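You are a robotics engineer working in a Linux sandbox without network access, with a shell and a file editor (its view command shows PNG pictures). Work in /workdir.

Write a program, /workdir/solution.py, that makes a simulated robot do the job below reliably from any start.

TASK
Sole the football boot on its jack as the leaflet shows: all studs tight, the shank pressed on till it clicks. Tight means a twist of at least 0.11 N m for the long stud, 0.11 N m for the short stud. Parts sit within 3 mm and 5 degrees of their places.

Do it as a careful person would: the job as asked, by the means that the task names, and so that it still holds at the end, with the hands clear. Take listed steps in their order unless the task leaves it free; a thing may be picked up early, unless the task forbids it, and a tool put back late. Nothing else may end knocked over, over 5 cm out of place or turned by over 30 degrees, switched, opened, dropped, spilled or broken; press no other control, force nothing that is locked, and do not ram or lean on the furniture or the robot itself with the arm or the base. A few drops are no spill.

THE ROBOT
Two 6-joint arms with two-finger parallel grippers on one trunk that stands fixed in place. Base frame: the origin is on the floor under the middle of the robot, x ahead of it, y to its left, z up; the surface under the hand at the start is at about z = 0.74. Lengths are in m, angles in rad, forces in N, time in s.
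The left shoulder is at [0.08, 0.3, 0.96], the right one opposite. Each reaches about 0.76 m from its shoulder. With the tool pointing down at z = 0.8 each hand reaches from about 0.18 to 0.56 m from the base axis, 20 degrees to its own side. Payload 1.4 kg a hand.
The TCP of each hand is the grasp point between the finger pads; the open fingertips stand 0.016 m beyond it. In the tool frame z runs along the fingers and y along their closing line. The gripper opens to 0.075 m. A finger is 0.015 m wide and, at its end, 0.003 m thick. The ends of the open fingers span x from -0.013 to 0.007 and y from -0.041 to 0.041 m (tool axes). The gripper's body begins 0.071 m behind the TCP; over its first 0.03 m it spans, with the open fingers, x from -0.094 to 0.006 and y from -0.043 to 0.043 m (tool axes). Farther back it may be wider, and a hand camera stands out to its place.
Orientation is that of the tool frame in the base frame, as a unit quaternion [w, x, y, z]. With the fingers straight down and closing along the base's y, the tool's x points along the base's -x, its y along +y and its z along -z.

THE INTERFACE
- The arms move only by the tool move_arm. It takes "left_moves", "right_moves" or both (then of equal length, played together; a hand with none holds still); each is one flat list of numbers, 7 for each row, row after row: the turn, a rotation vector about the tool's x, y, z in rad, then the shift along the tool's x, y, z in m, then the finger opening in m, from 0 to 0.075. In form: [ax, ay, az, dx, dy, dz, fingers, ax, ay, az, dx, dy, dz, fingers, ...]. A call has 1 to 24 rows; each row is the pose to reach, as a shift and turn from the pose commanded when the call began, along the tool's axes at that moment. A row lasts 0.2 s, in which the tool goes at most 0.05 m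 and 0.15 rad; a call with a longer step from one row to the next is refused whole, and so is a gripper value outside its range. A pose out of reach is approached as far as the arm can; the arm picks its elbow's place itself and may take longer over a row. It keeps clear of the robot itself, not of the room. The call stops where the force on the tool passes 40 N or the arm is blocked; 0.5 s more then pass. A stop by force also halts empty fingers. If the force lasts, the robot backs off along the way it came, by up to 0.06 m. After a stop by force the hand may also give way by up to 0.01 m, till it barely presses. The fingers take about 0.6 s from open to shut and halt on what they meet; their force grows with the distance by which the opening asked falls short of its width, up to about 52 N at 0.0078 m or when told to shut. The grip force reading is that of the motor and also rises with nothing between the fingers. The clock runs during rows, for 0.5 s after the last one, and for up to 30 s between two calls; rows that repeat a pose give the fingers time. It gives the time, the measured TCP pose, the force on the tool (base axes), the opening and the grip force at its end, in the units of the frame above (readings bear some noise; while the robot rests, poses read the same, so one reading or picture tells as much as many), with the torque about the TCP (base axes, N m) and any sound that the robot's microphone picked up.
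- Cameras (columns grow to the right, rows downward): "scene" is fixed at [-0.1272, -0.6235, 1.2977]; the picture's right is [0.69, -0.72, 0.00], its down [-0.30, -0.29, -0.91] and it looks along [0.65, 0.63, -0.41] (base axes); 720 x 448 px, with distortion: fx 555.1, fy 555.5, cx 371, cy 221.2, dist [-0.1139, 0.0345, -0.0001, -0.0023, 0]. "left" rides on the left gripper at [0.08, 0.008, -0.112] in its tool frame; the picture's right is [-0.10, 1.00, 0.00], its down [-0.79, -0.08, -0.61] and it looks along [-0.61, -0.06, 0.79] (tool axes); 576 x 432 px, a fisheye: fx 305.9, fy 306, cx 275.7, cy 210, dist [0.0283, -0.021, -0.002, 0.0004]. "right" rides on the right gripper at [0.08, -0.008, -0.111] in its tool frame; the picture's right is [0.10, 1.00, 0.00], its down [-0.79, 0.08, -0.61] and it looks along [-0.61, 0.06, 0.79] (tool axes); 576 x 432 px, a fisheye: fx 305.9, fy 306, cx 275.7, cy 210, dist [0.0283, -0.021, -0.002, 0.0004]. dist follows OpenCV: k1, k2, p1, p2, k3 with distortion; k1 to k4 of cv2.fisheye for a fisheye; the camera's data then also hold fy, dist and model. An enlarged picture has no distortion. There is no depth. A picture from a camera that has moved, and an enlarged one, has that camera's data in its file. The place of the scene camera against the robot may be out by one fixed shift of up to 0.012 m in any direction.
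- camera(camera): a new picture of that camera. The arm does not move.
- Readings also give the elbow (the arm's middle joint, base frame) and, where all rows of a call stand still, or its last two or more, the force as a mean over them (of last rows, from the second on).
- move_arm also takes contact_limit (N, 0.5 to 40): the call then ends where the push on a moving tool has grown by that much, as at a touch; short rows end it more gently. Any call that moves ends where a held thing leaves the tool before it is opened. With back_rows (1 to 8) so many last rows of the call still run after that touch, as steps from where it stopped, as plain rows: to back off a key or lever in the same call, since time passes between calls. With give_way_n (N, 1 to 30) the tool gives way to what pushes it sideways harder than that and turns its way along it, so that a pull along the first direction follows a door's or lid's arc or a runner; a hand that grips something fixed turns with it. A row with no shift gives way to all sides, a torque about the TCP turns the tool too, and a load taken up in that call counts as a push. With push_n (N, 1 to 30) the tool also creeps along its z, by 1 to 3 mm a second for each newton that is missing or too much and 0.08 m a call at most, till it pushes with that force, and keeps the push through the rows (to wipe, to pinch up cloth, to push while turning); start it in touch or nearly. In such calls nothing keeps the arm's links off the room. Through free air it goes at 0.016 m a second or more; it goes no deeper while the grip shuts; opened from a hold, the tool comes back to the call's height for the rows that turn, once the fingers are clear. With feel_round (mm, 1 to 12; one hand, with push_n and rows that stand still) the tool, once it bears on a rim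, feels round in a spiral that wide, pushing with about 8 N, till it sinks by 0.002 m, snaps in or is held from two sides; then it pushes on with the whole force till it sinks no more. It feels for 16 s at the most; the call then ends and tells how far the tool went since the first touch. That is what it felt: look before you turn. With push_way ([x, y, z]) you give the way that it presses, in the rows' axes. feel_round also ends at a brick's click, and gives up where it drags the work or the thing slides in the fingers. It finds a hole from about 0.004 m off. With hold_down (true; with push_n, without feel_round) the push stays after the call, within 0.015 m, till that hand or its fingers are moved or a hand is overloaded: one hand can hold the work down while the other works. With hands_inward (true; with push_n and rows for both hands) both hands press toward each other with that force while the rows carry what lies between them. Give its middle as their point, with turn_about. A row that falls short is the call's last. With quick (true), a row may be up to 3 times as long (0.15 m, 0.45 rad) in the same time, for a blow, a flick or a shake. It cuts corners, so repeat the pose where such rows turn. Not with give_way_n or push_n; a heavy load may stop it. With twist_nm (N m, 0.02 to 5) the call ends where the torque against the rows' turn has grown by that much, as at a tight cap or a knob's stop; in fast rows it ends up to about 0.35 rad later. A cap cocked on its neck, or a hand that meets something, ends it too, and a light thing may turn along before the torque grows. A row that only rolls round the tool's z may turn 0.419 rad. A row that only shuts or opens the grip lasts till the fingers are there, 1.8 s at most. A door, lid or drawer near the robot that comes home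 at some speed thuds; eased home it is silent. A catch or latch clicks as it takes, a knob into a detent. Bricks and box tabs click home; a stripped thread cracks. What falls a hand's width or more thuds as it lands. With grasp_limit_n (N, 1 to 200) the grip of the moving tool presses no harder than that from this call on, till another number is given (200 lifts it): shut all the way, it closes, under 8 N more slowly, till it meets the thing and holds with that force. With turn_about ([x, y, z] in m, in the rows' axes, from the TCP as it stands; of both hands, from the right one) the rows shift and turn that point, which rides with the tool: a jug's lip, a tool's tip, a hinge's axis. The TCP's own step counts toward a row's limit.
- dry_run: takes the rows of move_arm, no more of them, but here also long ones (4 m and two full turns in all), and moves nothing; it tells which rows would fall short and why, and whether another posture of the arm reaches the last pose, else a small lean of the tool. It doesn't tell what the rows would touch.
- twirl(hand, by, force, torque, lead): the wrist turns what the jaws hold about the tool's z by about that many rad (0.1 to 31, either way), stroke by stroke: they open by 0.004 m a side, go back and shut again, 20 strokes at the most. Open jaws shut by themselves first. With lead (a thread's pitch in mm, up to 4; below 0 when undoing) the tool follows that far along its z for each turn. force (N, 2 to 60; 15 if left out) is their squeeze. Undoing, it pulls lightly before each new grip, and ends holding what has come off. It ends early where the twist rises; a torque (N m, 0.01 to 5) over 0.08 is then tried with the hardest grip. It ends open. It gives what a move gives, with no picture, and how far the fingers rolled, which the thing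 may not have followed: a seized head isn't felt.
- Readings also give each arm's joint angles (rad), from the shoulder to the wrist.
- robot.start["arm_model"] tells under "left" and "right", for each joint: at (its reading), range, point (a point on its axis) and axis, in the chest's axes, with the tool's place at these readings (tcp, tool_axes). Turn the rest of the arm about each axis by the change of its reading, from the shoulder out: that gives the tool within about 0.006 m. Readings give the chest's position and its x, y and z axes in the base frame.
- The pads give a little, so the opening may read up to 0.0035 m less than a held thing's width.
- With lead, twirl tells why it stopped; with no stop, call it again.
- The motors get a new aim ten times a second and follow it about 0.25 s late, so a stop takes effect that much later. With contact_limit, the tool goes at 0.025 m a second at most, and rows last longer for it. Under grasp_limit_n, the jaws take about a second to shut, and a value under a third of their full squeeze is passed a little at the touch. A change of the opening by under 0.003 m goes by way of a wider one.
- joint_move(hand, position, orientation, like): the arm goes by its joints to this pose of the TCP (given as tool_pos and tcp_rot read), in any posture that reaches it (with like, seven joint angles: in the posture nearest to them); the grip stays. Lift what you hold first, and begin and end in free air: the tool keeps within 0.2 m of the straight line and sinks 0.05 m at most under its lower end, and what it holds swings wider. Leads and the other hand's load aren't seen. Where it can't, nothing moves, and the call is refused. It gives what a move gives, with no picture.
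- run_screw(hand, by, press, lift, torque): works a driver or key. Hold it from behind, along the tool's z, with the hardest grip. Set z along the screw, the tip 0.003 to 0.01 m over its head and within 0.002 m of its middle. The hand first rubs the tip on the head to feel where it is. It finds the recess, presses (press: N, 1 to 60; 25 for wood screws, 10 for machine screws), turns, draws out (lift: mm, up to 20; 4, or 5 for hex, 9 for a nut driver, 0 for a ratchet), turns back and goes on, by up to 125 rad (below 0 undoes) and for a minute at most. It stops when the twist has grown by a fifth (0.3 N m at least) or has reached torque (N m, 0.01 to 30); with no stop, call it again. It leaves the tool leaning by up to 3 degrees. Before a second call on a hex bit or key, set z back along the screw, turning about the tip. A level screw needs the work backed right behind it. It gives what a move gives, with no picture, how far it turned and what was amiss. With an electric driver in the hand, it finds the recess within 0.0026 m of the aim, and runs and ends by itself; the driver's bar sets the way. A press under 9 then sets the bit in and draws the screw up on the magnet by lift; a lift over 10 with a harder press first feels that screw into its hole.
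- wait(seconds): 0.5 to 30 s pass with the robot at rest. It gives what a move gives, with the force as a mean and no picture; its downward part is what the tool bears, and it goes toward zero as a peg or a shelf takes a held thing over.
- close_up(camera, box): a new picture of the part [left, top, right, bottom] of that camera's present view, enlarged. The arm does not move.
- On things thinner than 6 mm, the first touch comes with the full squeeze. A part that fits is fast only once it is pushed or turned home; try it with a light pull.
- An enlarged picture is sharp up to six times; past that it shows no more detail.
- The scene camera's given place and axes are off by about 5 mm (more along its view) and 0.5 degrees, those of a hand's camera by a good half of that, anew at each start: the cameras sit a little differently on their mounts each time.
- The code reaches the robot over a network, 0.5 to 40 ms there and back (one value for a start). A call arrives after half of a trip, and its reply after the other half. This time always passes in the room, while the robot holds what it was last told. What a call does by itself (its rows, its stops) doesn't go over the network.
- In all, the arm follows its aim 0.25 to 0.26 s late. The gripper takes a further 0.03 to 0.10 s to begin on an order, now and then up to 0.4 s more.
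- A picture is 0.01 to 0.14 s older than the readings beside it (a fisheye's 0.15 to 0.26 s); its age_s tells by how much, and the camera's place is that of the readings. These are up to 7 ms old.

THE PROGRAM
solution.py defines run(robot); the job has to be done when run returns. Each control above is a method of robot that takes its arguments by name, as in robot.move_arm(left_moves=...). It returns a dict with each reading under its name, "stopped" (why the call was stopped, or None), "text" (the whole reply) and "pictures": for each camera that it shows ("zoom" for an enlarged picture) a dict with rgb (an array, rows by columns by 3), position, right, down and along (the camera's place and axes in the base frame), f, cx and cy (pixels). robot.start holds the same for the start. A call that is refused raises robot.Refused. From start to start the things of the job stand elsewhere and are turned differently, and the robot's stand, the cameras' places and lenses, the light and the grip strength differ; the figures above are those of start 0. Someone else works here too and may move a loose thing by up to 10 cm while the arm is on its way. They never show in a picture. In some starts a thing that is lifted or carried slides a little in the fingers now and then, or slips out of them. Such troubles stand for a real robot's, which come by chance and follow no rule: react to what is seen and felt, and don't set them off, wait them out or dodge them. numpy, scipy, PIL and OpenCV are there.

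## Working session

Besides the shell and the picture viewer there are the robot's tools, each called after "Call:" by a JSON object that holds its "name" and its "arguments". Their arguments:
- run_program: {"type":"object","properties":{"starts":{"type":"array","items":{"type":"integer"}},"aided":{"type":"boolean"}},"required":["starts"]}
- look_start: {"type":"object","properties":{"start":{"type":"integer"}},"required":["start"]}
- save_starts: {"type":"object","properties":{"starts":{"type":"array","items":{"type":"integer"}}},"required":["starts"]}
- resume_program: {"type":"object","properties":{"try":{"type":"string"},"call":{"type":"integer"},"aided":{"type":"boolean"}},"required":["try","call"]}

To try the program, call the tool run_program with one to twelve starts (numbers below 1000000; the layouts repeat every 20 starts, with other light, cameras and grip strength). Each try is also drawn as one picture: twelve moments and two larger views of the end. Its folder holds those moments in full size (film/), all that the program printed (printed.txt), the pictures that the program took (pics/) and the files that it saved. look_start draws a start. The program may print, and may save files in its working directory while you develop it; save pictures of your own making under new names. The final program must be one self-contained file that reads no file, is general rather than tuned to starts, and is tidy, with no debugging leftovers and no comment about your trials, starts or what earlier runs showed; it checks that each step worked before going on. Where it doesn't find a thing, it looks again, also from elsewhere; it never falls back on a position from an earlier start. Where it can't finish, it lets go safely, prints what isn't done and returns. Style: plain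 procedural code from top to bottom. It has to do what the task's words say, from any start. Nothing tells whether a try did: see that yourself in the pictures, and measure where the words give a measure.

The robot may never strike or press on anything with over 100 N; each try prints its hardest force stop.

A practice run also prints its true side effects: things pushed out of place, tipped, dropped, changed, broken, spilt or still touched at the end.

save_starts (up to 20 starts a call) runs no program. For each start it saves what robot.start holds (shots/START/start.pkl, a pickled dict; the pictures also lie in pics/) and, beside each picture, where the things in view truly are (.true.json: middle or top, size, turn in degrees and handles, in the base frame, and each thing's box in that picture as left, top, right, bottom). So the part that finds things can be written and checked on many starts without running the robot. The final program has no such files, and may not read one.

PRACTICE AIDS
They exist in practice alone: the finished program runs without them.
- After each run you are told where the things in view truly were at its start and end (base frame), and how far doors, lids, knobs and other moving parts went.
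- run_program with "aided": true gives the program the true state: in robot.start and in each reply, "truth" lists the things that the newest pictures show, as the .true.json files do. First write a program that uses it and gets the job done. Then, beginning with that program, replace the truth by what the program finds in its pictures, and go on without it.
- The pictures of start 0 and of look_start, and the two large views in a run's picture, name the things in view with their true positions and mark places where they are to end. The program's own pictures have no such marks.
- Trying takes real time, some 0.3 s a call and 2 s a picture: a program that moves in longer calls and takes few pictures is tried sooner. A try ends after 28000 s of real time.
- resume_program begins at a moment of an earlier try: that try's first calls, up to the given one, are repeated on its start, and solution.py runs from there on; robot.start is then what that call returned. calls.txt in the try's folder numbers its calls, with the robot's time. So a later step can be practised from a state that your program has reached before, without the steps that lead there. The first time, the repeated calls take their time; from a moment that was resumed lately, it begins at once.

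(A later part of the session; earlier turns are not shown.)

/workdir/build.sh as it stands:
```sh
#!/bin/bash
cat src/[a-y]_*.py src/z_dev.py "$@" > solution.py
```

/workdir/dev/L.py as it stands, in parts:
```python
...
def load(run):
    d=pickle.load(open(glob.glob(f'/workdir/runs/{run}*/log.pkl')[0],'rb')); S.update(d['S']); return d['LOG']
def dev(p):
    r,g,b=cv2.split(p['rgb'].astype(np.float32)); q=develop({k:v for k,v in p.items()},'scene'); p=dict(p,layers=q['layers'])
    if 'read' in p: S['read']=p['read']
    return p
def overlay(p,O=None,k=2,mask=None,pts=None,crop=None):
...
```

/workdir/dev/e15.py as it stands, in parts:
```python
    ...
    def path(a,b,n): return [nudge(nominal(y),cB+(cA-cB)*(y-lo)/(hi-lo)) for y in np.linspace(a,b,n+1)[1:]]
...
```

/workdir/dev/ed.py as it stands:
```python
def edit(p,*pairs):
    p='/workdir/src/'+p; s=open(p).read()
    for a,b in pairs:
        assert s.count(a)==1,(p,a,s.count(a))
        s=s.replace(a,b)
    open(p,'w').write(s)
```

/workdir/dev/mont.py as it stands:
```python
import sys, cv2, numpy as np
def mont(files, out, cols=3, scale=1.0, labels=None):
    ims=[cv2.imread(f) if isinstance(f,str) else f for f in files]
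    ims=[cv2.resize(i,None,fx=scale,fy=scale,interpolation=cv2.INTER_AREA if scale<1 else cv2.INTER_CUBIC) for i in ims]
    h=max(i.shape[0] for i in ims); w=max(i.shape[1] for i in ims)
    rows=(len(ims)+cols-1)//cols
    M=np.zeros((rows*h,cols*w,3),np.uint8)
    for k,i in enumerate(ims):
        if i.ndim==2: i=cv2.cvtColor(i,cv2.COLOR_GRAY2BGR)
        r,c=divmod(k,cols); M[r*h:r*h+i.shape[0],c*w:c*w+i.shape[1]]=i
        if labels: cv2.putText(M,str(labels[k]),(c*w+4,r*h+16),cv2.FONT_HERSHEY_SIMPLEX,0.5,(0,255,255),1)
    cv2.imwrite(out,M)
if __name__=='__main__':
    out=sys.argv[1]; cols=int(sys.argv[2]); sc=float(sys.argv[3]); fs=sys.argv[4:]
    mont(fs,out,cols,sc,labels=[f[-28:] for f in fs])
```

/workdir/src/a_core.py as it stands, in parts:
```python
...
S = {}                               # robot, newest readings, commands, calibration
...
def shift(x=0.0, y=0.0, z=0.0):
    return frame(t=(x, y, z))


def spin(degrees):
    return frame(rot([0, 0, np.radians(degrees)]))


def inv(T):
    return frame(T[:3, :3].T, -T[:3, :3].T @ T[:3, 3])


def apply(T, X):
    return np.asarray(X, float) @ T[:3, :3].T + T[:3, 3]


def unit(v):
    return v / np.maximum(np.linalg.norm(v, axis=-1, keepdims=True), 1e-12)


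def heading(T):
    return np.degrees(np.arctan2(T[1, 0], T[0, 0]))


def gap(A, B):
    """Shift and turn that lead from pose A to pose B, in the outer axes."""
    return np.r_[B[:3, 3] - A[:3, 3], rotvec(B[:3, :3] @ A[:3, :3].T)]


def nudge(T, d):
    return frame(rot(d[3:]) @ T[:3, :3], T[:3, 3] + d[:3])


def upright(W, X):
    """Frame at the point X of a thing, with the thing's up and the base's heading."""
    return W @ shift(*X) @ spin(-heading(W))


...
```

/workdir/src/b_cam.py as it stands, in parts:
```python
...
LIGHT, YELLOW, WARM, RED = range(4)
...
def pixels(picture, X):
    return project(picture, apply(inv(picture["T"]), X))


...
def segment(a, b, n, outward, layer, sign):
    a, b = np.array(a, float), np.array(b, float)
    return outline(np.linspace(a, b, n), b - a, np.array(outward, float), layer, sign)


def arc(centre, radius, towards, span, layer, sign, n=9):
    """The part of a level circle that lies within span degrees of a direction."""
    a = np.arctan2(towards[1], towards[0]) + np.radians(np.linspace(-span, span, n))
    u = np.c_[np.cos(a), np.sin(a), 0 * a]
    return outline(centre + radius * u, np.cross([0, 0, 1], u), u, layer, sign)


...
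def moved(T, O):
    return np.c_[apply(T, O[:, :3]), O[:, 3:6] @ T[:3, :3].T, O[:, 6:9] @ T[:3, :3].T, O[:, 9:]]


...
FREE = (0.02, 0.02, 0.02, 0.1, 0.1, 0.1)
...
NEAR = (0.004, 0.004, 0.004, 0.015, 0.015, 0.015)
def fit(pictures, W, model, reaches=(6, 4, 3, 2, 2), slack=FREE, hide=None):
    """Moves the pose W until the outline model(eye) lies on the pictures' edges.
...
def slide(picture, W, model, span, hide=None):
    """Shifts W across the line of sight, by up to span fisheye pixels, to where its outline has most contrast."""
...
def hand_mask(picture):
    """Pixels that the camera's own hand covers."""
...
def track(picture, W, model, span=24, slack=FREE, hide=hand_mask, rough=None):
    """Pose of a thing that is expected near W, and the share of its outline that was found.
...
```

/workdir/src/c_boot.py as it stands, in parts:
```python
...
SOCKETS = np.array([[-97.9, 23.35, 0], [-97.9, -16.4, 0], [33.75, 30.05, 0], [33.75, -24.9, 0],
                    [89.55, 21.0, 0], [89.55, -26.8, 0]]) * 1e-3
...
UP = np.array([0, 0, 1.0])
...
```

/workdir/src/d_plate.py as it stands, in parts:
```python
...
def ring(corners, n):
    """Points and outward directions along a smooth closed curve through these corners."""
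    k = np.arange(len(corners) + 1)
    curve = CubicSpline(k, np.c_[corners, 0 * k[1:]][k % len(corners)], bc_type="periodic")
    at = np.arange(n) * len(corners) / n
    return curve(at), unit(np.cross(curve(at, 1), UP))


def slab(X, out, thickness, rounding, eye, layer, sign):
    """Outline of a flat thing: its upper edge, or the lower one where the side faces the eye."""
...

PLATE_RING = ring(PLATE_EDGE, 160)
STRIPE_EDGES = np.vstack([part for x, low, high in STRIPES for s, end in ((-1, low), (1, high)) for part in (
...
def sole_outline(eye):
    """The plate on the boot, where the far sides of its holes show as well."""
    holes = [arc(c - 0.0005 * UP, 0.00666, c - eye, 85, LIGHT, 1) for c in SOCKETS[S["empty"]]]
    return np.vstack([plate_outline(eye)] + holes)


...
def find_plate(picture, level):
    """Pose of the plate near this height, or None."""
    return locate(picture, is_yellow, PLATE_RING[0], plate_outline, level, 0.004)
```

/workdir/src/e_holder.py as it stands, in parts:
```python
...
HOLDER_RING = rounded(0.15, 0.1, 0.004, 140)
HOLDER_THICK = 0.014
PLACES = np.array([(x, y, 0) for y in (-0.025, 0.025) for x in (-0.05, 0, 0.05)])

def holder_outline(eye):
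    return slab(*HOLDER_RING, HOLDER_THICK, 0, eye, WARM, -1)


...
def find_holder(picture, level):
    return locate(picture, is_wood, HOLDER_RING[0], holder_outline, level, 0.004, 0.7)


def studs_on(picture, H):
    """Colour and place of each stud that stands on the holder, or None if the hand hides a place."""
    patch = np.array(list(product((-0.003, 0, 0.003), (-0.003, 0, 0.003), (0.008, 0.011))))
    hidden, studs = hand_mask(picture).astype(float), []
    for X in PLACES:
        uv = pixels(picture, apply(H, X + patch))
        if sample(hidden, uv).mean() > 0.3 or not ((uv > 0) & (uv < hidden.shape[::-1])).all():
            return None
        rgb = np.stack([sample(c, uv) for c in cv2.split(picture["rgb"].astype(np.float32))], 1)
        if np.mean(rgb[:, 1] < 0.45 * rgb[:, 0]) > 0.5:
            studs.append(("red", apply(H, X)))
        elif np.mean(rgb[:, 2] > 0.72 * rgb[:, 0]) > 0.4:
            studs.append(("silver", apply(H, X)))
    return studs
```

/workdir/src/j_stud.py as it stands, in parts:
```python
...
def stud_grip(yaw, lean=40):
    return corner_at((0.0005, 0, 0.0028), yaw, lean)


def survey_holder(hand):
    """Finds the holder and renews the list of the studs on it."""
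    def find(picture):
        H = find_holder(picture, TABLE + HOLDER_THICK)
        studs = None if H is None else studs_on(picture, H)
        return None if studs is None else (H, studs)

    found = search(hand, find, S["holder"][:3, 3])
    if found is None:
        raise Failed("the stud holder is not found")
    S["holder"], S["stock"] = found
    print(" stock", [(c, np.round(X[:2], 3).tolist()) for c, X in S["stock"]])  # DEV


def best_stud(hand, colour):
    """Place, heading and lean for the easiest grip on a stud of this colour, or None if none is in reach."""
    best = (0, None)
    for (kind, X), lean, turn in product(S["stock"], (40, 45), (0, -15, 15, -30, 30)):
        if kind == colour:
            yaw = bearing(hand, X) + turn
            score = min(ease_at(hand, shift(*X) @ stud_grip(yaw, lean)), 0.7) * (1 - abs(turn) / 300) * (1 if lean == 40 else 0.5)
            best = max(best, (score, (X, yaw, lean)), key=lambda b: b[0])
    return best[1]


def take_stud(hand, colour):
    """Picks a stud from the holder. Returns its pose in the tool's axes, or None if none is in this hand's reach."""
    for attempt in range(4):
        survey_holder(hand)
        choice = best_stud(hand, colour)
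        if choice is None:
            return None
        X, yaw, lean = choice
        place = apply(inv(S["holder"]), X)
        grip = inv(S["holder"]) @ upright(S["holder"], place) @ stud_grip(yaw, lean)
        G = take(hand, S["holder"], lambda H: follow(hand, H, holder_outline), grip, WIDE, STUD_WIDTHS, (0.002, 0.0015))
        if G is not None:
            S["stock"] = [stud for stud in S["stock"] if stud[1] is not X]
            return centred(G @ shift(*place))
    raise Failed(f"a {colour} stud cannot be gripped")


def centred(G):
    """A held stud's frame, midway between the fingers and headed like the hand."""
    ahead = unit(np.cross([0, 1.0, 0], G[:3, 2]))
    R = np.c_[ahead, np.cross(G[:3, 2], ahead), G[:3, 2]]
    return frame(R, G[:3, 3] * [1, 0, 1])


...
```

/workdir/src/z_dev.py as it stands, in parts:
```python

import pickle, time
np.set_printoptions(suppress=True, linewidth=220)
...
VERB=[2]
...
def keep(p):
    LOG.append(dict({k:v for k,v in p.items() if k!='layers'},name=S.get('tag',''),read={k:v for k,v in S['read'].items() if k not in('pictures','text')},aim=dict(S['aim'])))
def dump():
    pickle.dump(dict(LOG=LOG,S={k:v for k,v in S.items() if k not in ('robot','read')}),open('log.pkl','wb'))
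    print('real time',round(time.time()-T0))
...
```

View /workdir/dev/m1.png

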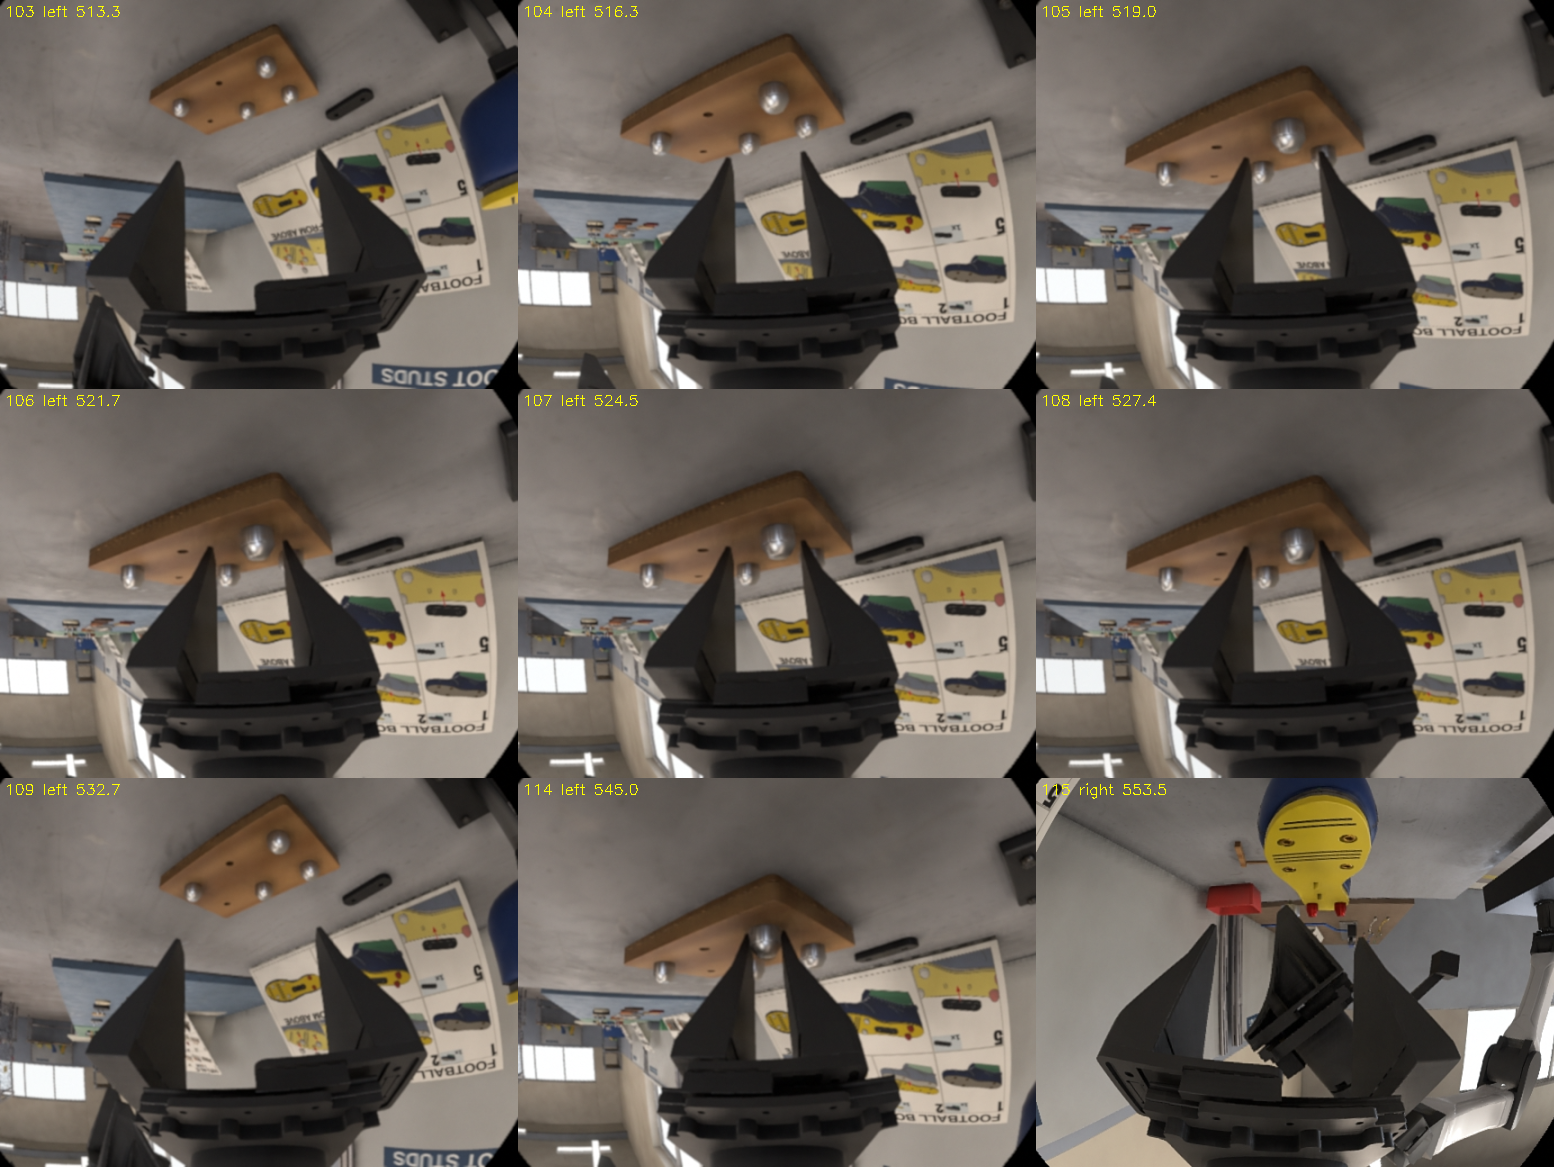

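```bash
cd /workdir/dev; cat > /tmp/e.py <<'EOF'
from ed import edit
edit('e_holder.py',("""def holder_outline(eye):
    return slab(*HOLDER_RING, HOLDER_THICK, 0, eye, WARM, -1)
""","""def holder_rim(eye):
    return slab(*HOLDER_RING, HOLDER_THICK, 0, eye, WARM, -1)


def stud_foot(c, colour, eye):
    across, sign = unit(np.cross(UP, eye - c)), -1 if colour == "red" else 1
    flanks = [segment(c + 0.0087 * out + 0.003 * UP, c + 0.0087 * out + 0.007 * UP, 5, out, WARM, sign) for out in (across, -across)]
    return np.vstack(flanks + [arc(c, 0.008, eye - c, 45, WARM, sign, 6)])


def holder_outline(eye):
    \"\"\"The holder with its studs and its empty holes.\"\"\"
    parts = [stud_foot(c, S["stock"][i], eye) if i in S["stock"] else arc(c, 0.003, eye - c, 165, LIGHT, 1, 12)
             for i, c in enumerate(PLACES)]
    return unhidden(np.vstack([holder_rim(eye)] + parts), eye, PLACES[list(S["stock"])])
"""),("HOLDER_RING[0], holder_outline, level","HOLDER_RING[0], holder_rim, level"),
("""\"\"\"Colour and place of each stud that stands on the holder, or None if the hand hides a place.\"\"\"""","""\"\"\"The colour of the stud at each taken place of the holder, or None if the hand hides a place.\"\"\""""),
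("astype(float), []\n    for X in PLACES:","astype(float), {}\n    for i, X in enumerate(PLACES):"),
("""studs.append(("red", apply(H, X)))""","""studs[i] = "red\""""),("""studs.append(("silver", apply(H, X)))""","""studs[i] = "silver\""""))
edit('d_plate.py',("""PLATE_RING = ring(""","""def unhidden(O, eye, studs):
    \"\"\"The part of an outline that is not behind the studs that stand at these places.\"\"\"
    for c in studs:
        X, sight = O[:, :3] - c, eye - O[:, :3]
        part = -(X * sight)[:, :2].sum(1) / (sight[:, :2] ** 2).sum(1)
        nearest = X + part[:, None] * sight
        O = O[(part < 0.03) | (np.linalg.norm(nearest[:, :2], axis=1) > 0.0105) | (nearest[:, 2] > 0.021)]
    return O


PLATE_RING = ring("""))
edit('j_stud.py',("""[(c, np.round(X[:2], 3).tolist()) for c, X in S["stock"]]""","""S["stock"]"""),
('''"""Place, heading and lean for the easiest grip''','''"""Place on the holder, heading and lean for the easiest grip'''),
("""    for (kind, X), lean, turn in product(S["stock"], (40, 45), (0, -15, 15, -30, 30)):
        if kind == colour:
""","""    for i, lean, turn in product(S["stock"], (40, 45), (0, -15, 15, -30, 30)):
        if S["stock"][i] == colour:
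            X = apply(S["holder"], PLACES[i])
"""),("(score, (X, yaw, lean))","(score, (i, yaw, lean))"),
("""        X, yaw, lean = choice
        place = apply(inv(S["holder"]), X)
        grip = inv(S["holder"]) @ upright(S["holder"], place) @ stud_grip(yaw, lean)
""","""        i, yaw, lean = choice
        grip = inv(S["holder"]) @ upright(S["holder"], PLACES[i]) @ stud_grip(yaw, lean)
"""),("""            S["stock"] = [stud for stud in S["stock"] if stud[1] is not X]
            return centred(G @ shift(*place))""","""            del S["stock"][i]
            return centred(G @ shift(*PLACES[i]))"""))
EOF
PYTHONPATH=. python /tmp/e.py; cat > t10.py <<'EOF'
from L import *
VERB[0]=0
P=pickle.load(open('picks.pkl','rb'))
import io,contextlib
from multiprocessing import Pool
def old(p):
    r,g,b=cv2.split(p['rgb'].astype(np.float32)); l=list(p['layers']); l[WARM]=cv2.GaussianBlur(r-b,(0,0),.7); return dict(p,layers=l)
def one(n):
    run,i,seq=P[n]; load(run); out=[]
    with contextlib.redirect_stdout(io.StringIO()):
        p=dev(seq[0]); H=find_holder(p,0.754); Ho=find_holder(old(p),0.754)
    if H is None: return '%s %d no holder'%(run,i)
    S['stock']=studs_on(p,H)
    if S['stock'] is None: return '%s %d no stock'%(run,i)
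    if Ho is None: Ho=H
    if abs((heading(Ho)-heading(H)+90)%360-90)>90: Ho=Ho@spin(180)
    H2,s2,_=fit([p],H,holder_outline,(3,2,2),FREE,hand_mask); s='%s %d n=%d survey %.2f d=%s'%(run,i,len(S['stock']),s2,np.round(gap(H,H2)[:3]*1000,1)); H=H2
    for q in seq[1:]:
        p=dev(q); H,share=track(p,H,holder_outline); Ho,so=track(old(p),Ho,holder_rim)
        k=np.linalg.norm(apply(H,PLACES)-p['tool'][:3,3],axis=1).argmin()
        X=apply(inv(p['tool'])@H,PLACES[k]); Xo=apply(inv(p['tool'])@Ho,PLACES[k])
        s+=' | %.2f %.1f'%(share,np.linalg.norm(X-Xo)*1000)
    g=inv(stud_grip(0))[:3,3]
    s+='  w=%.4f new %s old %s'%(p['width'],np.round((X-g)*1000,1),np.round((Xo-g)*1000,1))
    return s
with Pool(4) as pool: print('\n'.join(pool.map(one,range(len(P)))))
EOF
OMP_NUM_THREADS=1 python t10.py
```

```text
026_start2 23 n=6 survey 0.90 d=[0.1 0.2 0.2] | 0.91 7.4 | 0.92 10.8 | 0.93 9.7 | 0.90 13.2 | 0.87 11.8 | 0.91 13.0  w=0.0397 new [  7.3   4.6 -10.2] old [ 0.6 -1.5 -0.9]
026_start2 30 n=6 survey 0.83 d=[ 0.1 -0.2 -0.2] | 0.76 0.3 | 0.80 0.4 | 0.74 0.3 | 0.82 0.2 | 0.83 0.2 | 0.83 0.3  w=0.0404 new [-1.1 -0.3 -1.4] old [-1.1 -0.2 -1.2]
026_start2 56 n=5 survey 0.92 d=[ 0.1 -0.3 -0.2] | 0.81 0.9 | 0.85 0.6 | 0.83 0.3  w=0.0399 new [ 1.1  0.5 -1.6] old [ 0.9  0.6 -1.3]
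026_start4 22 n=6 survey 0.93 d=[-0.  -0.1  0. ] | 0.92 0.2 | 0.96 0.3 | 0.95 0.2 | 0.90 0.1 | 0.90 0.2 | 0.93 0.1  w=0.0398 new [-1.  -0.9 -1.8] old [-1.1 -0.9 -1.7]
026_start4 48 n=5 survey 0.96 d=[ 0.  -0.1  0.2] | 0.89 0.2 | 0.88 0.1 | 0.80 0.0  w=0.0404 new [-0.6 -0.3 -1.4] old [-0.6 -0.3 -1.4]
027_start2 18 n=6 survey 0.91 d=[0.1 0.1 0. ] | 0.91 8.1 | 0.88 8.8 | 0.94 10.8 | 0.89 12.7  w=0.0379 new [ 6.4  5.3 -7.3] old [-0.1 -0.4  1.9]
027_start2 23 n=6 survey 0.88 d=[ 0.  -0.1 -0. ] | 0.83 0.7 | 0.78 0.3 | 0.76 0.2 | 0.81 0.2 | 0.83 0.2  w=0.0156 new [-0.9 -1.3 -1.5] old [-0.9 -1.2 -1.4]
027_start2 44 n=5 survey 0.93 d=[-0.  -0.1  0.1] | 0.85 0.4 | 0.89 0.4 | 0.88 0.4 | 0.89 0.4  w=0.0157 new [ 0.8 -0.1 -0.9] old [ 0.7  0.1 -0.5]
027_start2 77 n=4 survey 0.91 d=[ 0.1 -0.  -0.1] | 0.87 0.5 | 0.83 0.3 | 0.87 0.3 | 0.85 0.4 | 0.89 0.0  w=0.0156 new [-0.   0.1 -0.2] old [-0.   0.1 -0.2]
027_start2 99 n=3 survey 0.94 d=[ 0.1 -0.1 -0.2] | 0.94 0.7 | 0.88 0.4 | 0.91 0.4 | 0.89 0.7 | 0.89 0.5  w=0.0157 new [-0.8 -0.1 -1.5] old [-1.   0.2 -1.1]
027_start2 123 n=2 survey 0.95 d=[ 0.1 -0.1 -0.3] | 0.95 0.9 | 0.88 0.3 | 0.89 0.3 | 0.91 0.3  w=0.0158 new [ 0.8  0.4 -0.3] old [ 0.7  0.4 -0.1]
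027_start2 143 n=1 survey 0.99 d=[ 0.  -0.  -0.3] | 0.95 0.2 | 0.95 0.1 | 0.96 0.2 | 0.98 0.1  w=0.0160 new [ 0.6 -0.1 -0.5] old [ 0.6 -0.2 -0.4]
027_start3 21 n=6 survey 0.96 d=[-0.   0.   0.1] | 0.92 0.3 | 0.87 0.1 | 0.86 0.2 | 0.91 0.2  w=0.0156 new [ 0.1 -1.3 -0.2] old [ 0.1 -1.3 -0.1]
027_start3 40 n=5 survey 0.92 d=[-0.1  0.   0.1] | 0.85 0.4 | 0.82 0.8 | 0.81 0.1 | 0.78 0.1 | 0.79 0.1  w=0.0159 new [-3.  -0.7 -0.5] old [-3.1 -0.8 -0.4]
027_start3 60 n=4 survey 0.94 d=[-0.1 -0.   0.1] | 0.94 0.3 | 0.92 0.2 | 0.92 0.1 | 0.85 0.3 | 0.86 0.1  w=0.0158 new [-0.2 -1.4 -0.2] old [-0.2 -1.4 -0.2]
027_start3 80 n=3 survey 0.97 d=[-0.   0.2 -0.1] | 0.96 0.2 | 0.88 0.2 | 0.84 0.1 | 0.86 0.2  w=0.0161 new [-0.7 -0.5 -0.7] old [-0.6 -0.6 -0.8]
027_start3 100 n=2 survey 0.99 d=[ 0.   0.1 -0.2] | 0.96 0.2 | 0.92 0.2 | 0.90 0.2 | 0.91 0.2  w=0.0155 new [ 0.6  0.7 -1.4] old [ 0.6  0.8 -1.5]
027_start3 120 n=1 survey 0.97 d=[ 0.   0.1 -0.2] | 1.00 0.2 | 0.94 0.2 | 0.91 0.1 | 0.95 0.1  w=0.0156 new [-0.2  0.3 -1.4] old [-0.3  0.3 -1.4]
027_start4 18 n=6 survey 0.92 d=[ 0.  -0.1 -0.1] | 0.95 0.1 | 0.94 0.2 | 0.92 0.1 | 0.91 0.1 | 0.97 0.0  w=0.0160 new [-1.4 -0.7 -0.9] old [-1.5 -0.8 -0.8]
027_start4 40 n=5 survey 0.93 d=[ 0.1 -0.   0. ] | 0.96 0.3 | 0.87 0.0 | 0.85 0.1 | 0.87 0.1  w=0.0159 new [-0.6 -0.6 -1.7] old [-0.6 -0.8 -1.6]
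027_start4 87 n=4 survey 0.93 d=[-0.  -0.1 -0. ] | 0.90 0.4 | 0.85 0.3 | 0.91 0.0 | 0.86 0.1  w=0.0161 new [-2.1 -0.9 -1.2] old [-2.1 -0.9 -1.2]
027_start4 115 n=3 survey 0.95 d=[ 0. -0. -0.] | 0.95 0.3 | 0.95 0.2 | 0.92 0.2 | 0.95 0.2  w=0.0161 new [ 0.6  0.5 -1.3] old [ 0.6  0.5 -1.2]
027_start4 138 n=2 survey 0.99 d=[ 0.1 -0.1 -0.1] | 0.97 0.3 | 0.98 0.1 | 0.93 0.1 | 0.95 0.1  w=0.0160 new [-1.4  0.1  0.3] old [-1.4  0.   0.4]
027_start4 162 n=1 survey 1.00 d=[ 0.1 -0.1 -0.2] | 0.99 0.3 | 0.99 0.1 | 0.97 0.2 | 0.94 0.2  w=0.0157 new [ 2.6  1.2 -0.8] old [ 2.7  1.4 -0.9]
033_start41 22 n=6 survey 0.83 d=[-0.1  0.2  0.3] | 0.90 0.3 | 0.88 0.2 | 0.87 0.0 | 0.91 0.1  w=0.0159 new [-1.4 -0.4 -0.3] old [-1.4 -0.4 -0.2]
033_start41 41 n=5 survey 0.93 d=[-0.1  0.   0.2] | 0.91 1.0 | 0.87 0.6 | 0.88 0.6 | 0.85 0.3 | 0.91 0.5  w=0.0156 new [-1.4  0.1 -1.6] old [-1.6  0.2 -1.1]
033_start41 81 n=4 survey 0.90 d=[-0.1  0.1  0.2] | 0.96 0.2 | 0.92 0.2 | 0.94 0.1 | 0.89 0.2 | 0.92 0.4 | 0.89 0.2 | 0.89 0.1  w=0.0159 new [-2.  -1.5 -1.2] old [-1.9 -1.5 -1.3]
033_start41 106 n=3 survey 0.94 d=[ 0.  -0.1 -0.2] | 0.95 0.2 | 0.91 0.1 | 0.90 0.1 | 0.89 0.1  w=0.0157 new [ 0.1 -0.4 -1.5] old [ 0.1 -0.4 -1.5]
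033_start41 126 n=2 survey 0.98 d=[ 0.  -0.1 -0.2] | 0.94 0.3 | 0.94 0.1 | 0.92 0.1 | 0.99 0.0  w=0.0158 new [-0.3 -0.4 -0.9] old [-0.3 -0.4 -0.9]
033_start41 147 n=1 survey 0.99 d=[ 0.1  0.1 -0.4] | 1.00 0.5 | 0.95 0.2 | 0.93 0.4 | 0.93 0.2  w=0.0160 new [-1.2  1.2 -1.7] old [-1.3  1.1 -1.6]
033_start45 26 n=6 survey 0.87 d=[-0.1  0.1  0.2] | 0.89 0.4 | 0.90 0.4 | 0.87 0.5 | 0.88 0.4 | 0.89 0.4  w=0.0159 new [-0.7  0.4 -1. ] old [-0.8  0.4 -0.7]
033_start45 45 n=5 survey 0.99 d=[-0.1  0.1  0.2] | 0.93 0.5 | 0.93 0.2 | 0.89 0.1 | 0.95 0.1  w=0.0159 new [-0.7 -0.9 -0.4] old [-0.8 -0.8 -0.3]
033_start45 77 n=4 survey 0.87 d=[-0.1  0.1  0.1] | 0.91 0.3 | 0.91 0.4 | 0.88 0.1 | 0.93 0.1 | 0.92 0.3  w=0.0158 new [ 1.7 -0.7 -0.6] old [ 1.6 -0.8 -0.3]
033_start45 108 n=3 survey 0.97 d=[ 0.1  0.  -0.2] | 0.94 0.2 | 0.94 0.1 | 0.95 0.1 | 0.94 0.1 | 0.92 0.1 | 0.94 0.1  w=0.0159 new [-1.6 -0.7  0.1] old [-1.6 -0.6  0.1]
033_start45 133 n=2 survey 1.00 d=[ 0.   0.1 -0.2] | 0.96 0.8 | 0.89 0.5 | 0.88 0.3 | 0.86 0.2  w=0.0156 new [-2.1 -0.7 -0.2] old [-2.2 -0.8 -0.1]
033_start45 153 n=1 survey 1.00 d=[-0.   0.  -0.1] | 0.97 0.2 | 0.96 0.2 | 0.94 0.3 | 0.93 0.2  w=0.0160 new [-0.7 -0.6 -0.6] old [-0.7 -0.6 -0.8]
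033_start48 20 n=6 survey 0.82 d=[0.  0.2 0.2] | 0.86 0.7 | 0.88 0.6 | 0.73 2.5 | 0.76 2.7 | 0.78 3.0  w=0.0162 new [-0.9 -0.6 -2.2] old [-1.8 -0.3  0.7]
033_start48 70 n=5 survey 0.92 d=[-0. -0.  0.] | 0.89 0.6 | 0.89 0.5 | 0.91 0.1 | 0.90 0.1 | 0.83 0.1 | 0.89 0.3  w=0.0159 new [0.2 0.2 0.6] old [0.1 0.1 0.9]
033_start48 103 n=4 survey 0.86 d=[ 0.1 -0.  -0.1] | 0.91 6.8 | 0.84 9.0 | 0.86 9.8 | 0.84 9.1 | 0.84 9.3  w=0.0376 new [ 4.   7.5 -5. ] old [ 0.4 -0.1 -0.9]
033_start48 109 n=4 survey 0.82 d=[ 0.2 -0.  -0.2] | 0.80 8.7 | 0.78 0.2 | 0.78 0.3 | 0.83 0.1 | 0.84 0.1  w=0.0158 new [-1.7  0.2 -0.6] old [-1.8  0.3 -0.6]
033_start48 129 n=3 survey 0.93 d=[ 0.   0.1 -0.1] | 0.92 0.8 | 0.79 0.4 | 0.82 0.3 | 0.77 0.6 | 0.80 0.7  w=0.0160 new [ 2.1 -0.7 -0.3] old [ 1.9 -0.3  0.2]
033_start48 156 n=2 survey 0.95 d=[ 0.   0.1 -0.2] | 0.91 7.8 | 0.92 4.7 | 0.90 7.9 | 0.89 6.8 | 0.91 8.1 | 0.91 7.9  w=0.0139 new [ 5.8  1.  -6.1] old [ 1.9 -2.6 -0.3]
033_start52 24 n=6 survey 0.83 d=[ 0.1 -0.  -0.1] | 0.83 0.6 | 0.73 2.0 | 0.80 0.7 | 0.72 2.0 | 0.73 2.0 | 0.78 2.0  w=0.0156 new [ 0.  -0.2  0.3] old [-0.5  1.4  1.4]
```

```bash
cd /workdir/dev; cat > /tmp/e.py <<'EOF'
from ed import edit
edit('z_dev.py',("aim=dict(S['aim'])))","aim=dict(S['aim']),boot=dict(S['boot']),empty=list(S['empty']),by=[f.function for f in inspect.stack()[2:6]]))"),("import pickle, time","import pickle, time, inspect"))
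EOF
PYTHONPATH=. python /tmp/e.py; cat > sp.py <<'EOF'
# replays the tracking of the sole through the full runs
from L import *
VERB[0]=0
import io,contextlib,os
from multiprocessing import Pool
def one(run):
    L=load(run); out=[]
    cp=lambda n: pickle.load(open(f'/workdir/runs/{run}/cp_{n}.pkl','rb')) if os.path.exists(f'/workdir/runs/{run}/cp_{n}.pkl') else None
    first=cp('donesoleplate') or cp('plate'); boot=dict(first['boot']); t0=first['read']['time_s']
    tin={k:(cp(f'in{k}') or {'read':{'time_s':1e9}})['read']['time_s'] for k in range(6)}
    for i,p in enumerate(L):
        t=p['read']['time_s']
        if t<=t0 or p['tool'][2,3]<0.9 or p['tool'][0,3]<0.44: continue
        h=p['camera']
        if np.linalg.norm(p['tool'][:2,3]-boot[h][:2,3])>0.19: continue
        S['empty']=[k for k in range(6) if t<tin[k]+5]
        q=dev(p); W0=boot[h]
        if p.get('model')=='fisheye': W,share=track(q,W0,sole_outline,rough=plate_rim)
        else: W,share=track(q,W0,sole_outline,8,NEAR)
        if share<0.62:
            with contextlib.redirect_stdout(io.StringIO()): W=find_plate(q,W0[2,3]) if p.get('model')=='fisheye' else None
        if W is not None: boot[h]=W
        out.append(dict(run=run,i=i,W0=W0,W=W,share=share,empty=list(S['empty']),h=h,fish=p.get('model')=='fisheye'))
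    return out
if __name__=='__main__':
    runs=['027_start2','027_start3','027_start4','033_start41','033_start45','033_start48']
    with Pool(4) as pool: R=sum(pool.map(one,runs),[])
    pickle.dump(R,open('sole.pkl','wb'))
    for fish in (1,0):
        s=np.array([r['share'] for r in R if r['fish']==fish]); print(len(s),np.round(np.percentile(s,[0,2,5,10,25,50,90]),2))
    for r in R:
        if r['share']<0.72: print(r['run'],r['i'],r['h'],r['fish'],round(r['share'],2),r['empty'],None if r['W'] is None else np.round(gap(r['W0'],r['W'])*1000,1))
EOF
ls ../runs/027_start2; OMP_NUM_THREADS=1 python sp.py
```

```text
calls.txt
cp_home0.pkl
cp_home1.pkl
cp_home2.pkl
cp_home3.pkl
cp_home4.pkl
cp_home5.pkl
cp_in0.pkl
cp_in1.pkl
cp_in2.pkl
cp_in3.pkl
cp_in4.pkl
cp_in5.pkl
cp_pegs.pkl
cp_plateheld.pkl
cp_plateon.pkl
cp_seen.pkl
cp_shankL.pkl
cp_shankR.pkl
cp_touch.pkl
film
film.png
log.pkl
pics
printed.txt
solution.pymultiprocessing.pool.RemoteTraceback: 
"""
Traceback (most recent call last):
  File "/workdir/dev/sp.py", line 9, in one
    first=cp('donesoleplate') or cp('plate'); boot=dict(first['boot']); t0=first['read']['time_s']
                                                        ~~~~~^^^^^^^^
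TypeError: 'NoneType' object is not subscriptable
"""

The above exception was the direct cause of the following exception:

Traceback (most recent call last):
  File "/workdir/dev/sp.py", line 27, in <module>
    with Pool(4) as pool: R=sum(pool.map(one,runs),[])
                                ~~~~~~~~^^^^^^^^^^
TypeError: 'NoneType' object is not subscriptable
```

```bash
cd /workdir/dev; sed -i "s/cp('plate')/cp('plateon')/" sp.py; OMP_NUM_THREADS=1 python sp.py
```

```text
493 [0.34 0.66 0.71 0.76 0.88 0.94 0.97]
219 [0.04 0.54 0.7  0.71 0.75 0.82 0.94]
027_start2 36 left False 0.48 [0, 1, 2, 3, 4, 5] None
027_start2 68 right False 0.68 [1, 2, 3, 4, 5] [ 1.5  1.2 -0.6  2.7 -0.   8. ]
027_start2 69 left False 0.6 [1, 2, 3, 4, 5] None
027_start2 156 right True 0.69 [] [ -0.6  -3.9   1.6 -12.7  29.8  -2.8]
027_start2 159 right True 0.71 [] [ 0.6 -0.1  0.3  1.  -0.4 15. ]
027_start3 32 left False 0.53 [0, 1, 2, 3, 4, 5] None
027_start3 52 right False 0.7 [1, 2, 3, 4, 5] [ 0.5 -0.6 -0.3  1.9  1.6  3.8]
027_start3 134 right True 0.67 [] [ -2.5  -2.5  -0.7 -19.2  26.6   2.5]
027_start3 136 right True 0.69 [] [ -0.3  -3.2  -1.1 -16.1  36.4  -0.5]
027_start3 137 right True 0.63 [] [ 1.9 -0.3  0.4  5.1  3.   8.1]
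027_start3 138 right True 0.63 [] [ 0.4  0.4 -0.6 -6.3 -1.3 -7.5]
027_start3 139 right True 0.71 [] [-1.3 -0.7  0.3 -0.  -3.9 14.5]
027_start3 158 left False 0.71 [] [ 0.3 -0.1 -0.1  0.  -0.4  0.2]
027_start3 159 left False 0.7 [] [-0.1  0.1 -0.4 -0.1  0.2  0.5]
027_start3 160 left False 0.7 [] [ 0.2  0.1 -0.3  0.1 -0.2  1.1]
027_start3 169 left False 0.61 [] None
027_start4 31 left False 0.68 [0, 1, 2, 3, 4, 5] [ -5.2   9.5  -1.   20.5  -0.6 -10.2]
027_start4 65 right False 0.7 [1, 2, 3, 4, 5] [ 0.4 -0.3 -0.1  2.1  0.9  6.4]
027_start4 100 right False 0.72 [2, 3, 4, 5] [-0.1 -1.9  0.6 -1.9  6.1  0.7]
027_start4 101 left False 0.71 [2, 3, 4, 5] [ 0.7  4.2  0.9 20.3  6.6 -0.7]
027_start4 154 right True 0.65 [5] [ 2.  -0.1 -0.2 -0.2  4.2 20.3]
027_start4 175 right True 0.72 [] [ 3.7  0.9  2.9 17.4 -7.2 -8.4]
027_start4 178 right True 0.7 [] [ 0.5 -0.2 -0.2 -0.   0.4  8. ]
027_start4 179 right True 0.69 [] [  1.1   0.1   0.1   0.6   4.3 -10.4]
027_start4 184 right True 0.71 [] [ 1.  -0.8 -0.   0.6  3.2 -9.5]
027_start4 223 left False 0.37 [] None
033_start41 34 left False 0.7 [0, 1, 2, 3, 4, 5] [ -5.5  -1.2   2.7  -0.1  19.8 -17.2]
033_start41 73 right False 0.71 [1, 2, 3, 4, 5] [ 0.4  0.5 -0.4  2.1 -1.4  7.7]
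033_start41 142 right True 0.69 [5] [ 1.3 -0.2 -0.2 -1.5  4.1 15.5]
033_start41 160 right True 0.41 [] None
033_start41 161 right True 0.36 [] [ -0.   -7.1  -4.9 -28.6  33.4  -1.2]
033_start41 163 right True 0.65 [] [  0.5  -5.9  -5.2 -26.1  42.7  -1.1]
033_start41 164 right True 0.67 [] [ 1.  -0.5 -0.  -0.3  0.3 17.6]
033_start41 165 right True 0.66 [] [-0.1 -0.   0.3  1.6  0.8  2.5]
033_start41 166 right True 0.7 [] [ 0.4  0.3 -0.4 -0.9  1.5 -0.7]
033_start41 180 left False 0.71 [] [ 0.8 -0.   0.   0.5 -2.5  1.5]
033_start45 122 right False 0.54 [3, 4, 5] None
033_start45 166 right True 0.68 [] [ -3.9  -6.2   0.2 -17.8  40.1  -2.5]
033_start45 168 right True 0.7 [] [ -3.9  -5.3   0.3 -18.3  40.9   0.2]
033_start45 169 right True 0.63 [] [ 1.2 -1.1  0.2  3.2  3.5  4.2]
033_start45 170 right True 0.71 [] [ 1.1  1.3  0.8  0.2 -8.1 12.7]
033_start45 171 right True 0.7 [] [-1.5 -1.1 -0.9 -3.4  2.1 -0.3]
033_start45 172 right True 0.71 [] [0.8 0.4 0.5 1.1 2.6 6. ]
033_start45 174 right True 0.71 [] [ -3.8  -5.6   0.7 -20.4  40.7  -1.9]
033_start45 175 right True 0.69 [] [ -0.5  -0.1  -0.2  -1.4   1.2 -17.7]
033_start48 33 left False 0.71 [0, 1, 2, 3, 4, 5] [ -2.7  -0.5   0.5   4.1  11.9 -12.8]
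033_start48 40 right False 0.04 [0, 1, 2, 3, 4, 5] None
033_start48 61 right False 0.05 [0, 1, 2, 3, 4, 5] None
033_start48 63 left False 0.71 [0, 1, 2, 3, 4, 5] [ -3.9   0.4   0.8   1.6  -6.8 -12.9]
033_start48 95 right False 0.71 [1, 2, 3, 4, 5] [ 0.8  0.7 -0.2  1.6 -0.8  4.4]
033_start48 121 right False 0.66 [2, 3, 4, 5] [-1.1 -1.3  0.7 -2.4 -0.6  2.8]
033_start48 144 right True 0.5 [4, 5] [  6.5  -0.7  -0.2  -1.5 -24.4   1.8]
033_start48 146 right True 0.47 [4, 5] [  8.4  -1.4   0.5   0.  -28.8  -1.5]
033_start48 148 right True 0.68 [4, 5] [  9.4  -1.8  -1.7 -17.2   4.6 -25.7]
033_start48 149 right True 0.34 [4, 5] [  6.2   5.   21.2  41.2 -74.1  40.6]
```

```bash
cd /workdir/dev; cat > t11.py <<'EOF'
from L import *
VERB[0]=0
R=pickle.load(open('sole.pkl','rb'))
sel=[('033_start41',160),('033_start41',161),('033_start48',144),('033_start48',149),('033_start48',40),('033_start48',61),('027_start4',223),('033_start45',122),('027_start3',137)]
ims=[]
for run,i in sel:
    r=[r for r in R if r['run']==run and r['i']==i][0]; L=load(run); p=dev(L[i]); S['empty']=r['empty']
    W,share=track(p,r['W0'],sole_outline,rough=plate_rim) if r['fish'] else track(p,r['W0'],sole_outline,8,NEAR)
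    f=lambda W: moved(W,sole_outline(apply(inv(W),p['T'][:3,3])))
    im=overlay(p,f(W),k=1.2,pts=pixels(p,f(r['W0'])[:160:2,:3]),mask=hand_mask(p))
    ims.append(cv2.resize(im,None,fx=518/im.shape[0],fy=518/im.shape[0]))
mont(ims,'m1.png',3,.85,labels=['%s %d'%s for s in sel])
EOF
python t11.py
```

```text
(no output)
```

View /workdir/dev/m1.png

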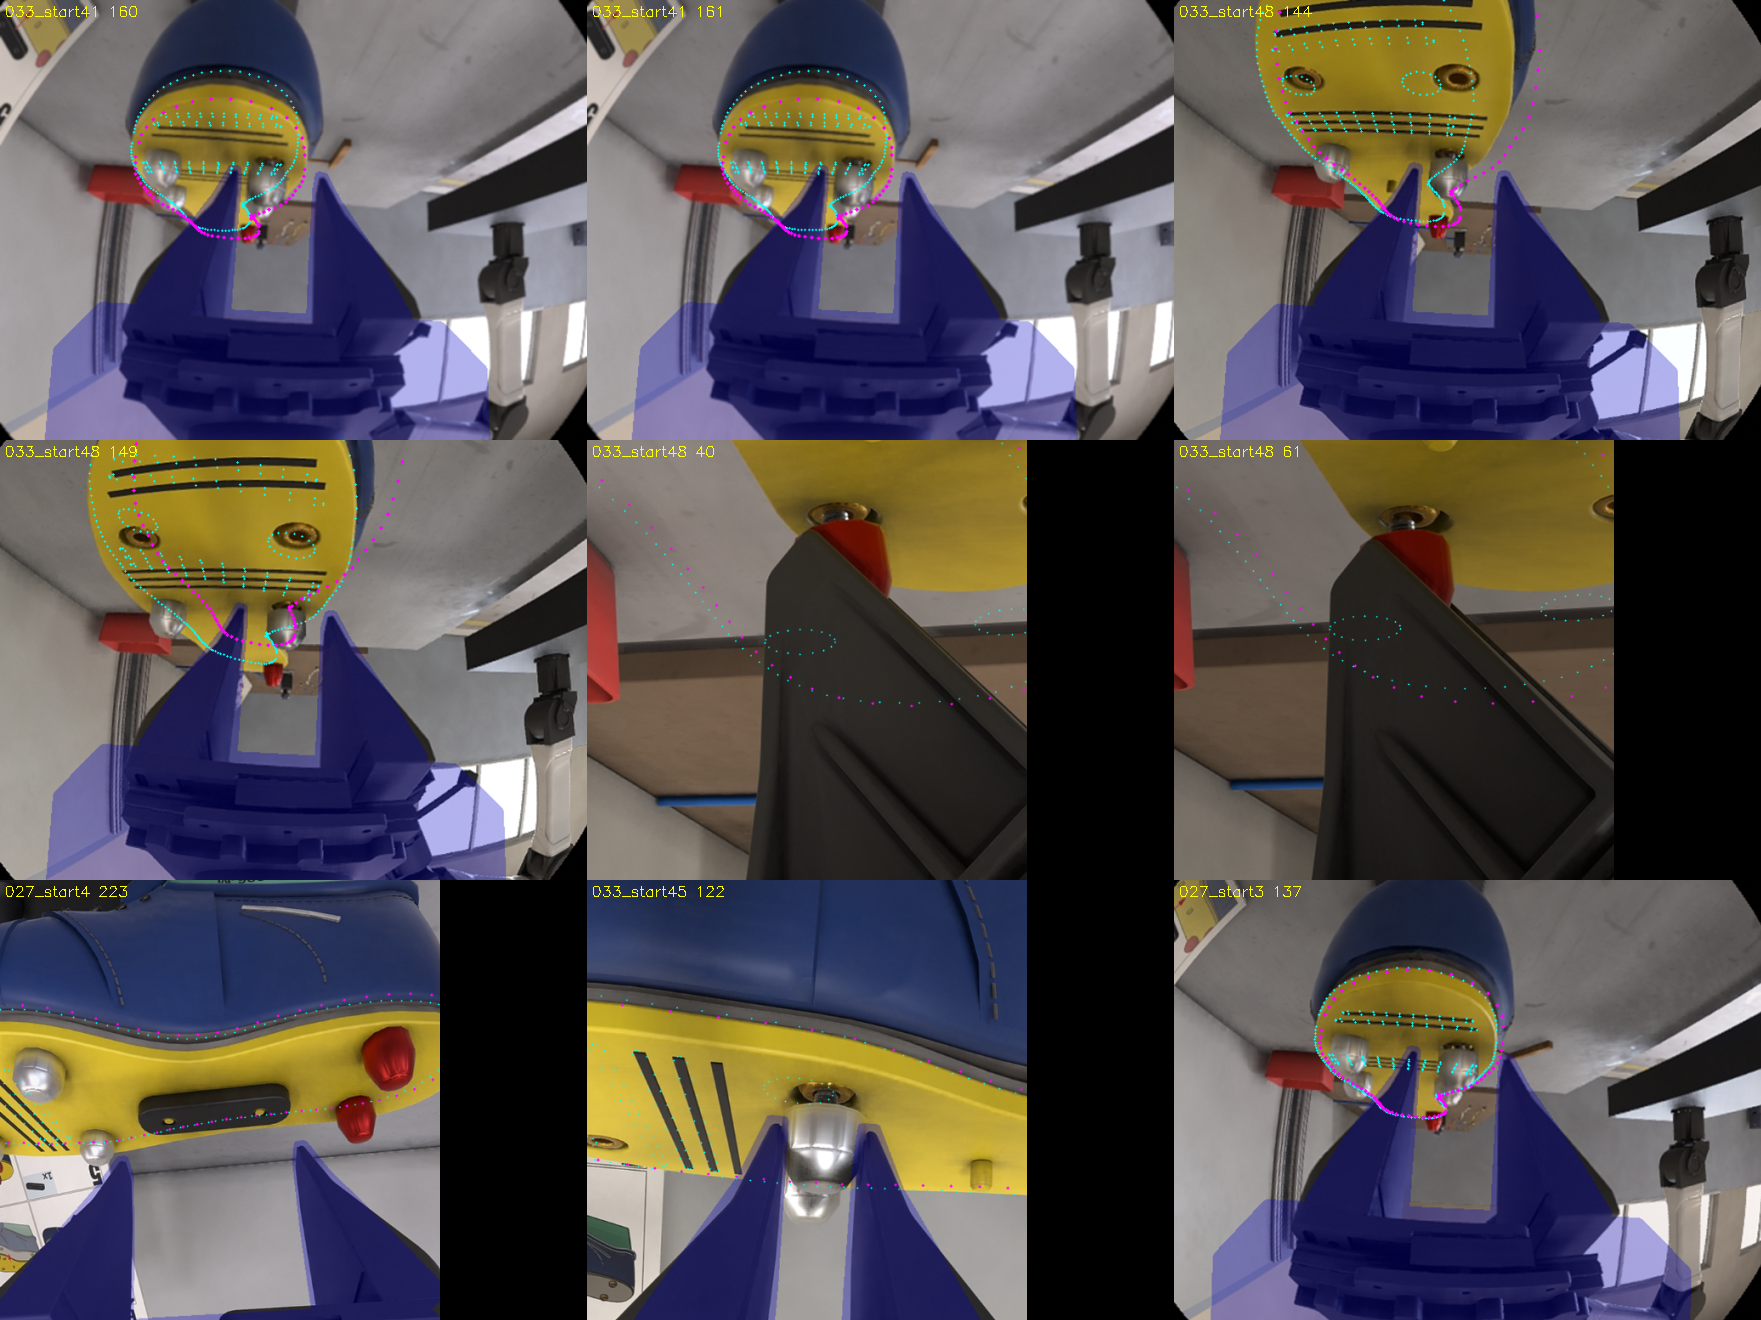

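```bash
cd /workdir/dev; cat > t12.py <<'EOF'
from L import *
VERB[0]=0
from multiprocessing import Pool
R=[r for r in pickle.load(open('sole.pkl','rb')) if r['fish']]
def taken(): return SOCKETS[[k for k in range(6) if k not in S['empty']]]
def full(eye): return unhidden(sole_outline(eye),eye,taken())
def rim(layer):
    def f(eye): return unhidden(slab(*PLATE_RING, 0.0058, 0.001, eye, layer, -1),eye,taken())
    return f
def trk(p,W,rough,reaches,sl=True):
    if sl: W=slide(p,W,rough,24,hand_mask)
    W,_,_=fit([p],W,rough,reaches,FREE,hand_mask)
    W,s,_=fit([p],W,full,(3,2,2),FREE,hand_mask); return W,s
def one(run):
    L=load(run); out=[]; rng=np.random.default_rng(1)
    for r in [r for r in R if r['run']==run][::3]:
        p=dev(L[r['i']]); S['empty']=r['empty']
        rr,g,b=cv2.split(p['rgb'].astype(np.float32)); y=np.maximum(np.minimum(rr,g)-b,0)
        p['layers']=p['layers']+[cv2.GaussianBlur(a,(0,0),.7) for a in (y,150*y/(rr+12))]
        W0=r['W'] if r['W'] is not None else r['W0']
        Wt,st=max((trk(p,W,rim(5),re) for W in (W0,r['W0']) for re in ((9,6,4,3),(24,16,10,6,4,3))),key=lambda f:f[1])
        res=[]
        for n in range(2):
            T=p['tool']; wrist=T@shift(z=-0.15)
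            E=wrist@nudge(np.eye(4),np.r_[rng.normal(0,.005,3),rng.normal(0,.03,3)])@inv(wrist)
            row=[]
            for rough,re,sl in ((plate_rim,(9,6,4,3,2),1),(rim(4),(9,6,4,3,2),1),(rim(5),(9,6,4,3,2),1),(rim(5),(24,16,10,6,4,3),1),(rim(5),(36,24,16,10,6,4,3),0),(rim(4),(24,16,10,6,4,3),1)):
                W,s=trk(p,E@Wt,rough,re,sl)
                X=T[:3,3]; err=np.linalg.norm(apply(W@inv(Wt),X)-X)
                row.append((err,s))
            res.append(row)
        out.append((run,r['i'],st,res))
    return out
with Pool(4) as pool: O=sum(pool.map(one,sorted({r['run'] for r in R})),[])
st=np.array([o[2] for o in O]); print('true share',np.round(np.percentile(st,[0,2,5,10,25,50]),2))
A=np.array([row for o in O for row in o[3]]); print(A.shape)
for m in range(A.shape[1]):
    bad=A[:,m,0]>0.001; print(m,'bad',bad.sum(),'shares of bad',np.round(np.sort(A[bad,m,1])[::-1][:12],2))
print([(o[0],o[1],round(o[2],2)) for o in O if o[2]<.78])
EOF
time OMP_NUM_THREADS=1 python t12.py
```

```text
true share [0.64 0.7  0.81 0.91 0.96 0.98]
(332, 6, 2)
0 bad 52 shares of bad [0.81 0.81 0.72 0.7  0.69 0.68 0.64 0.63 0.6  0.58 0.55 0.54]
1 bad 32 shares of bad [0.85 0.82 0.79 0.78 0.72 0.63 0.58 0.57 0.51 0.49 0.48 0.45]
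2 bad 43 shares of bad [0.82 0.81 0.81 0.81 0.76 0.71 0.7  0.7  0.62 0.61 0.57 0.56]
3 bad 9 shares of bad [0.55 0.5  0.42 0.3  0.3  0.28 0.25 0.22 0.15]
4 bad 21 shares of bad [0.71 0.54 0.54 0.53 0.53 0.4  0.38 0.36 0.36 0.34 0.33 0.3 ]
5 bad 9 shares of bad [0.54 0.53 0.5  0.28 0.28 0.27 0.26 0.25 0.19]
[('027_start2', 39, np.float64(0.71)), ('027_start2', 70, np.float64(0.69)), ('027_start3', 33, np.float64(0.66)), ('027_start3', 55, np.float64(0.75)), ('027_start4', 68, np.float64(0.71)), ('027_start4', 80, np.float64(0.64)), ('033_start48', 65, np.float64(0.73)), ('033_start48', 98, np.float64(0.65))]
real	0m59.816s
user	1m55.107s
sys	0m0.852s
```

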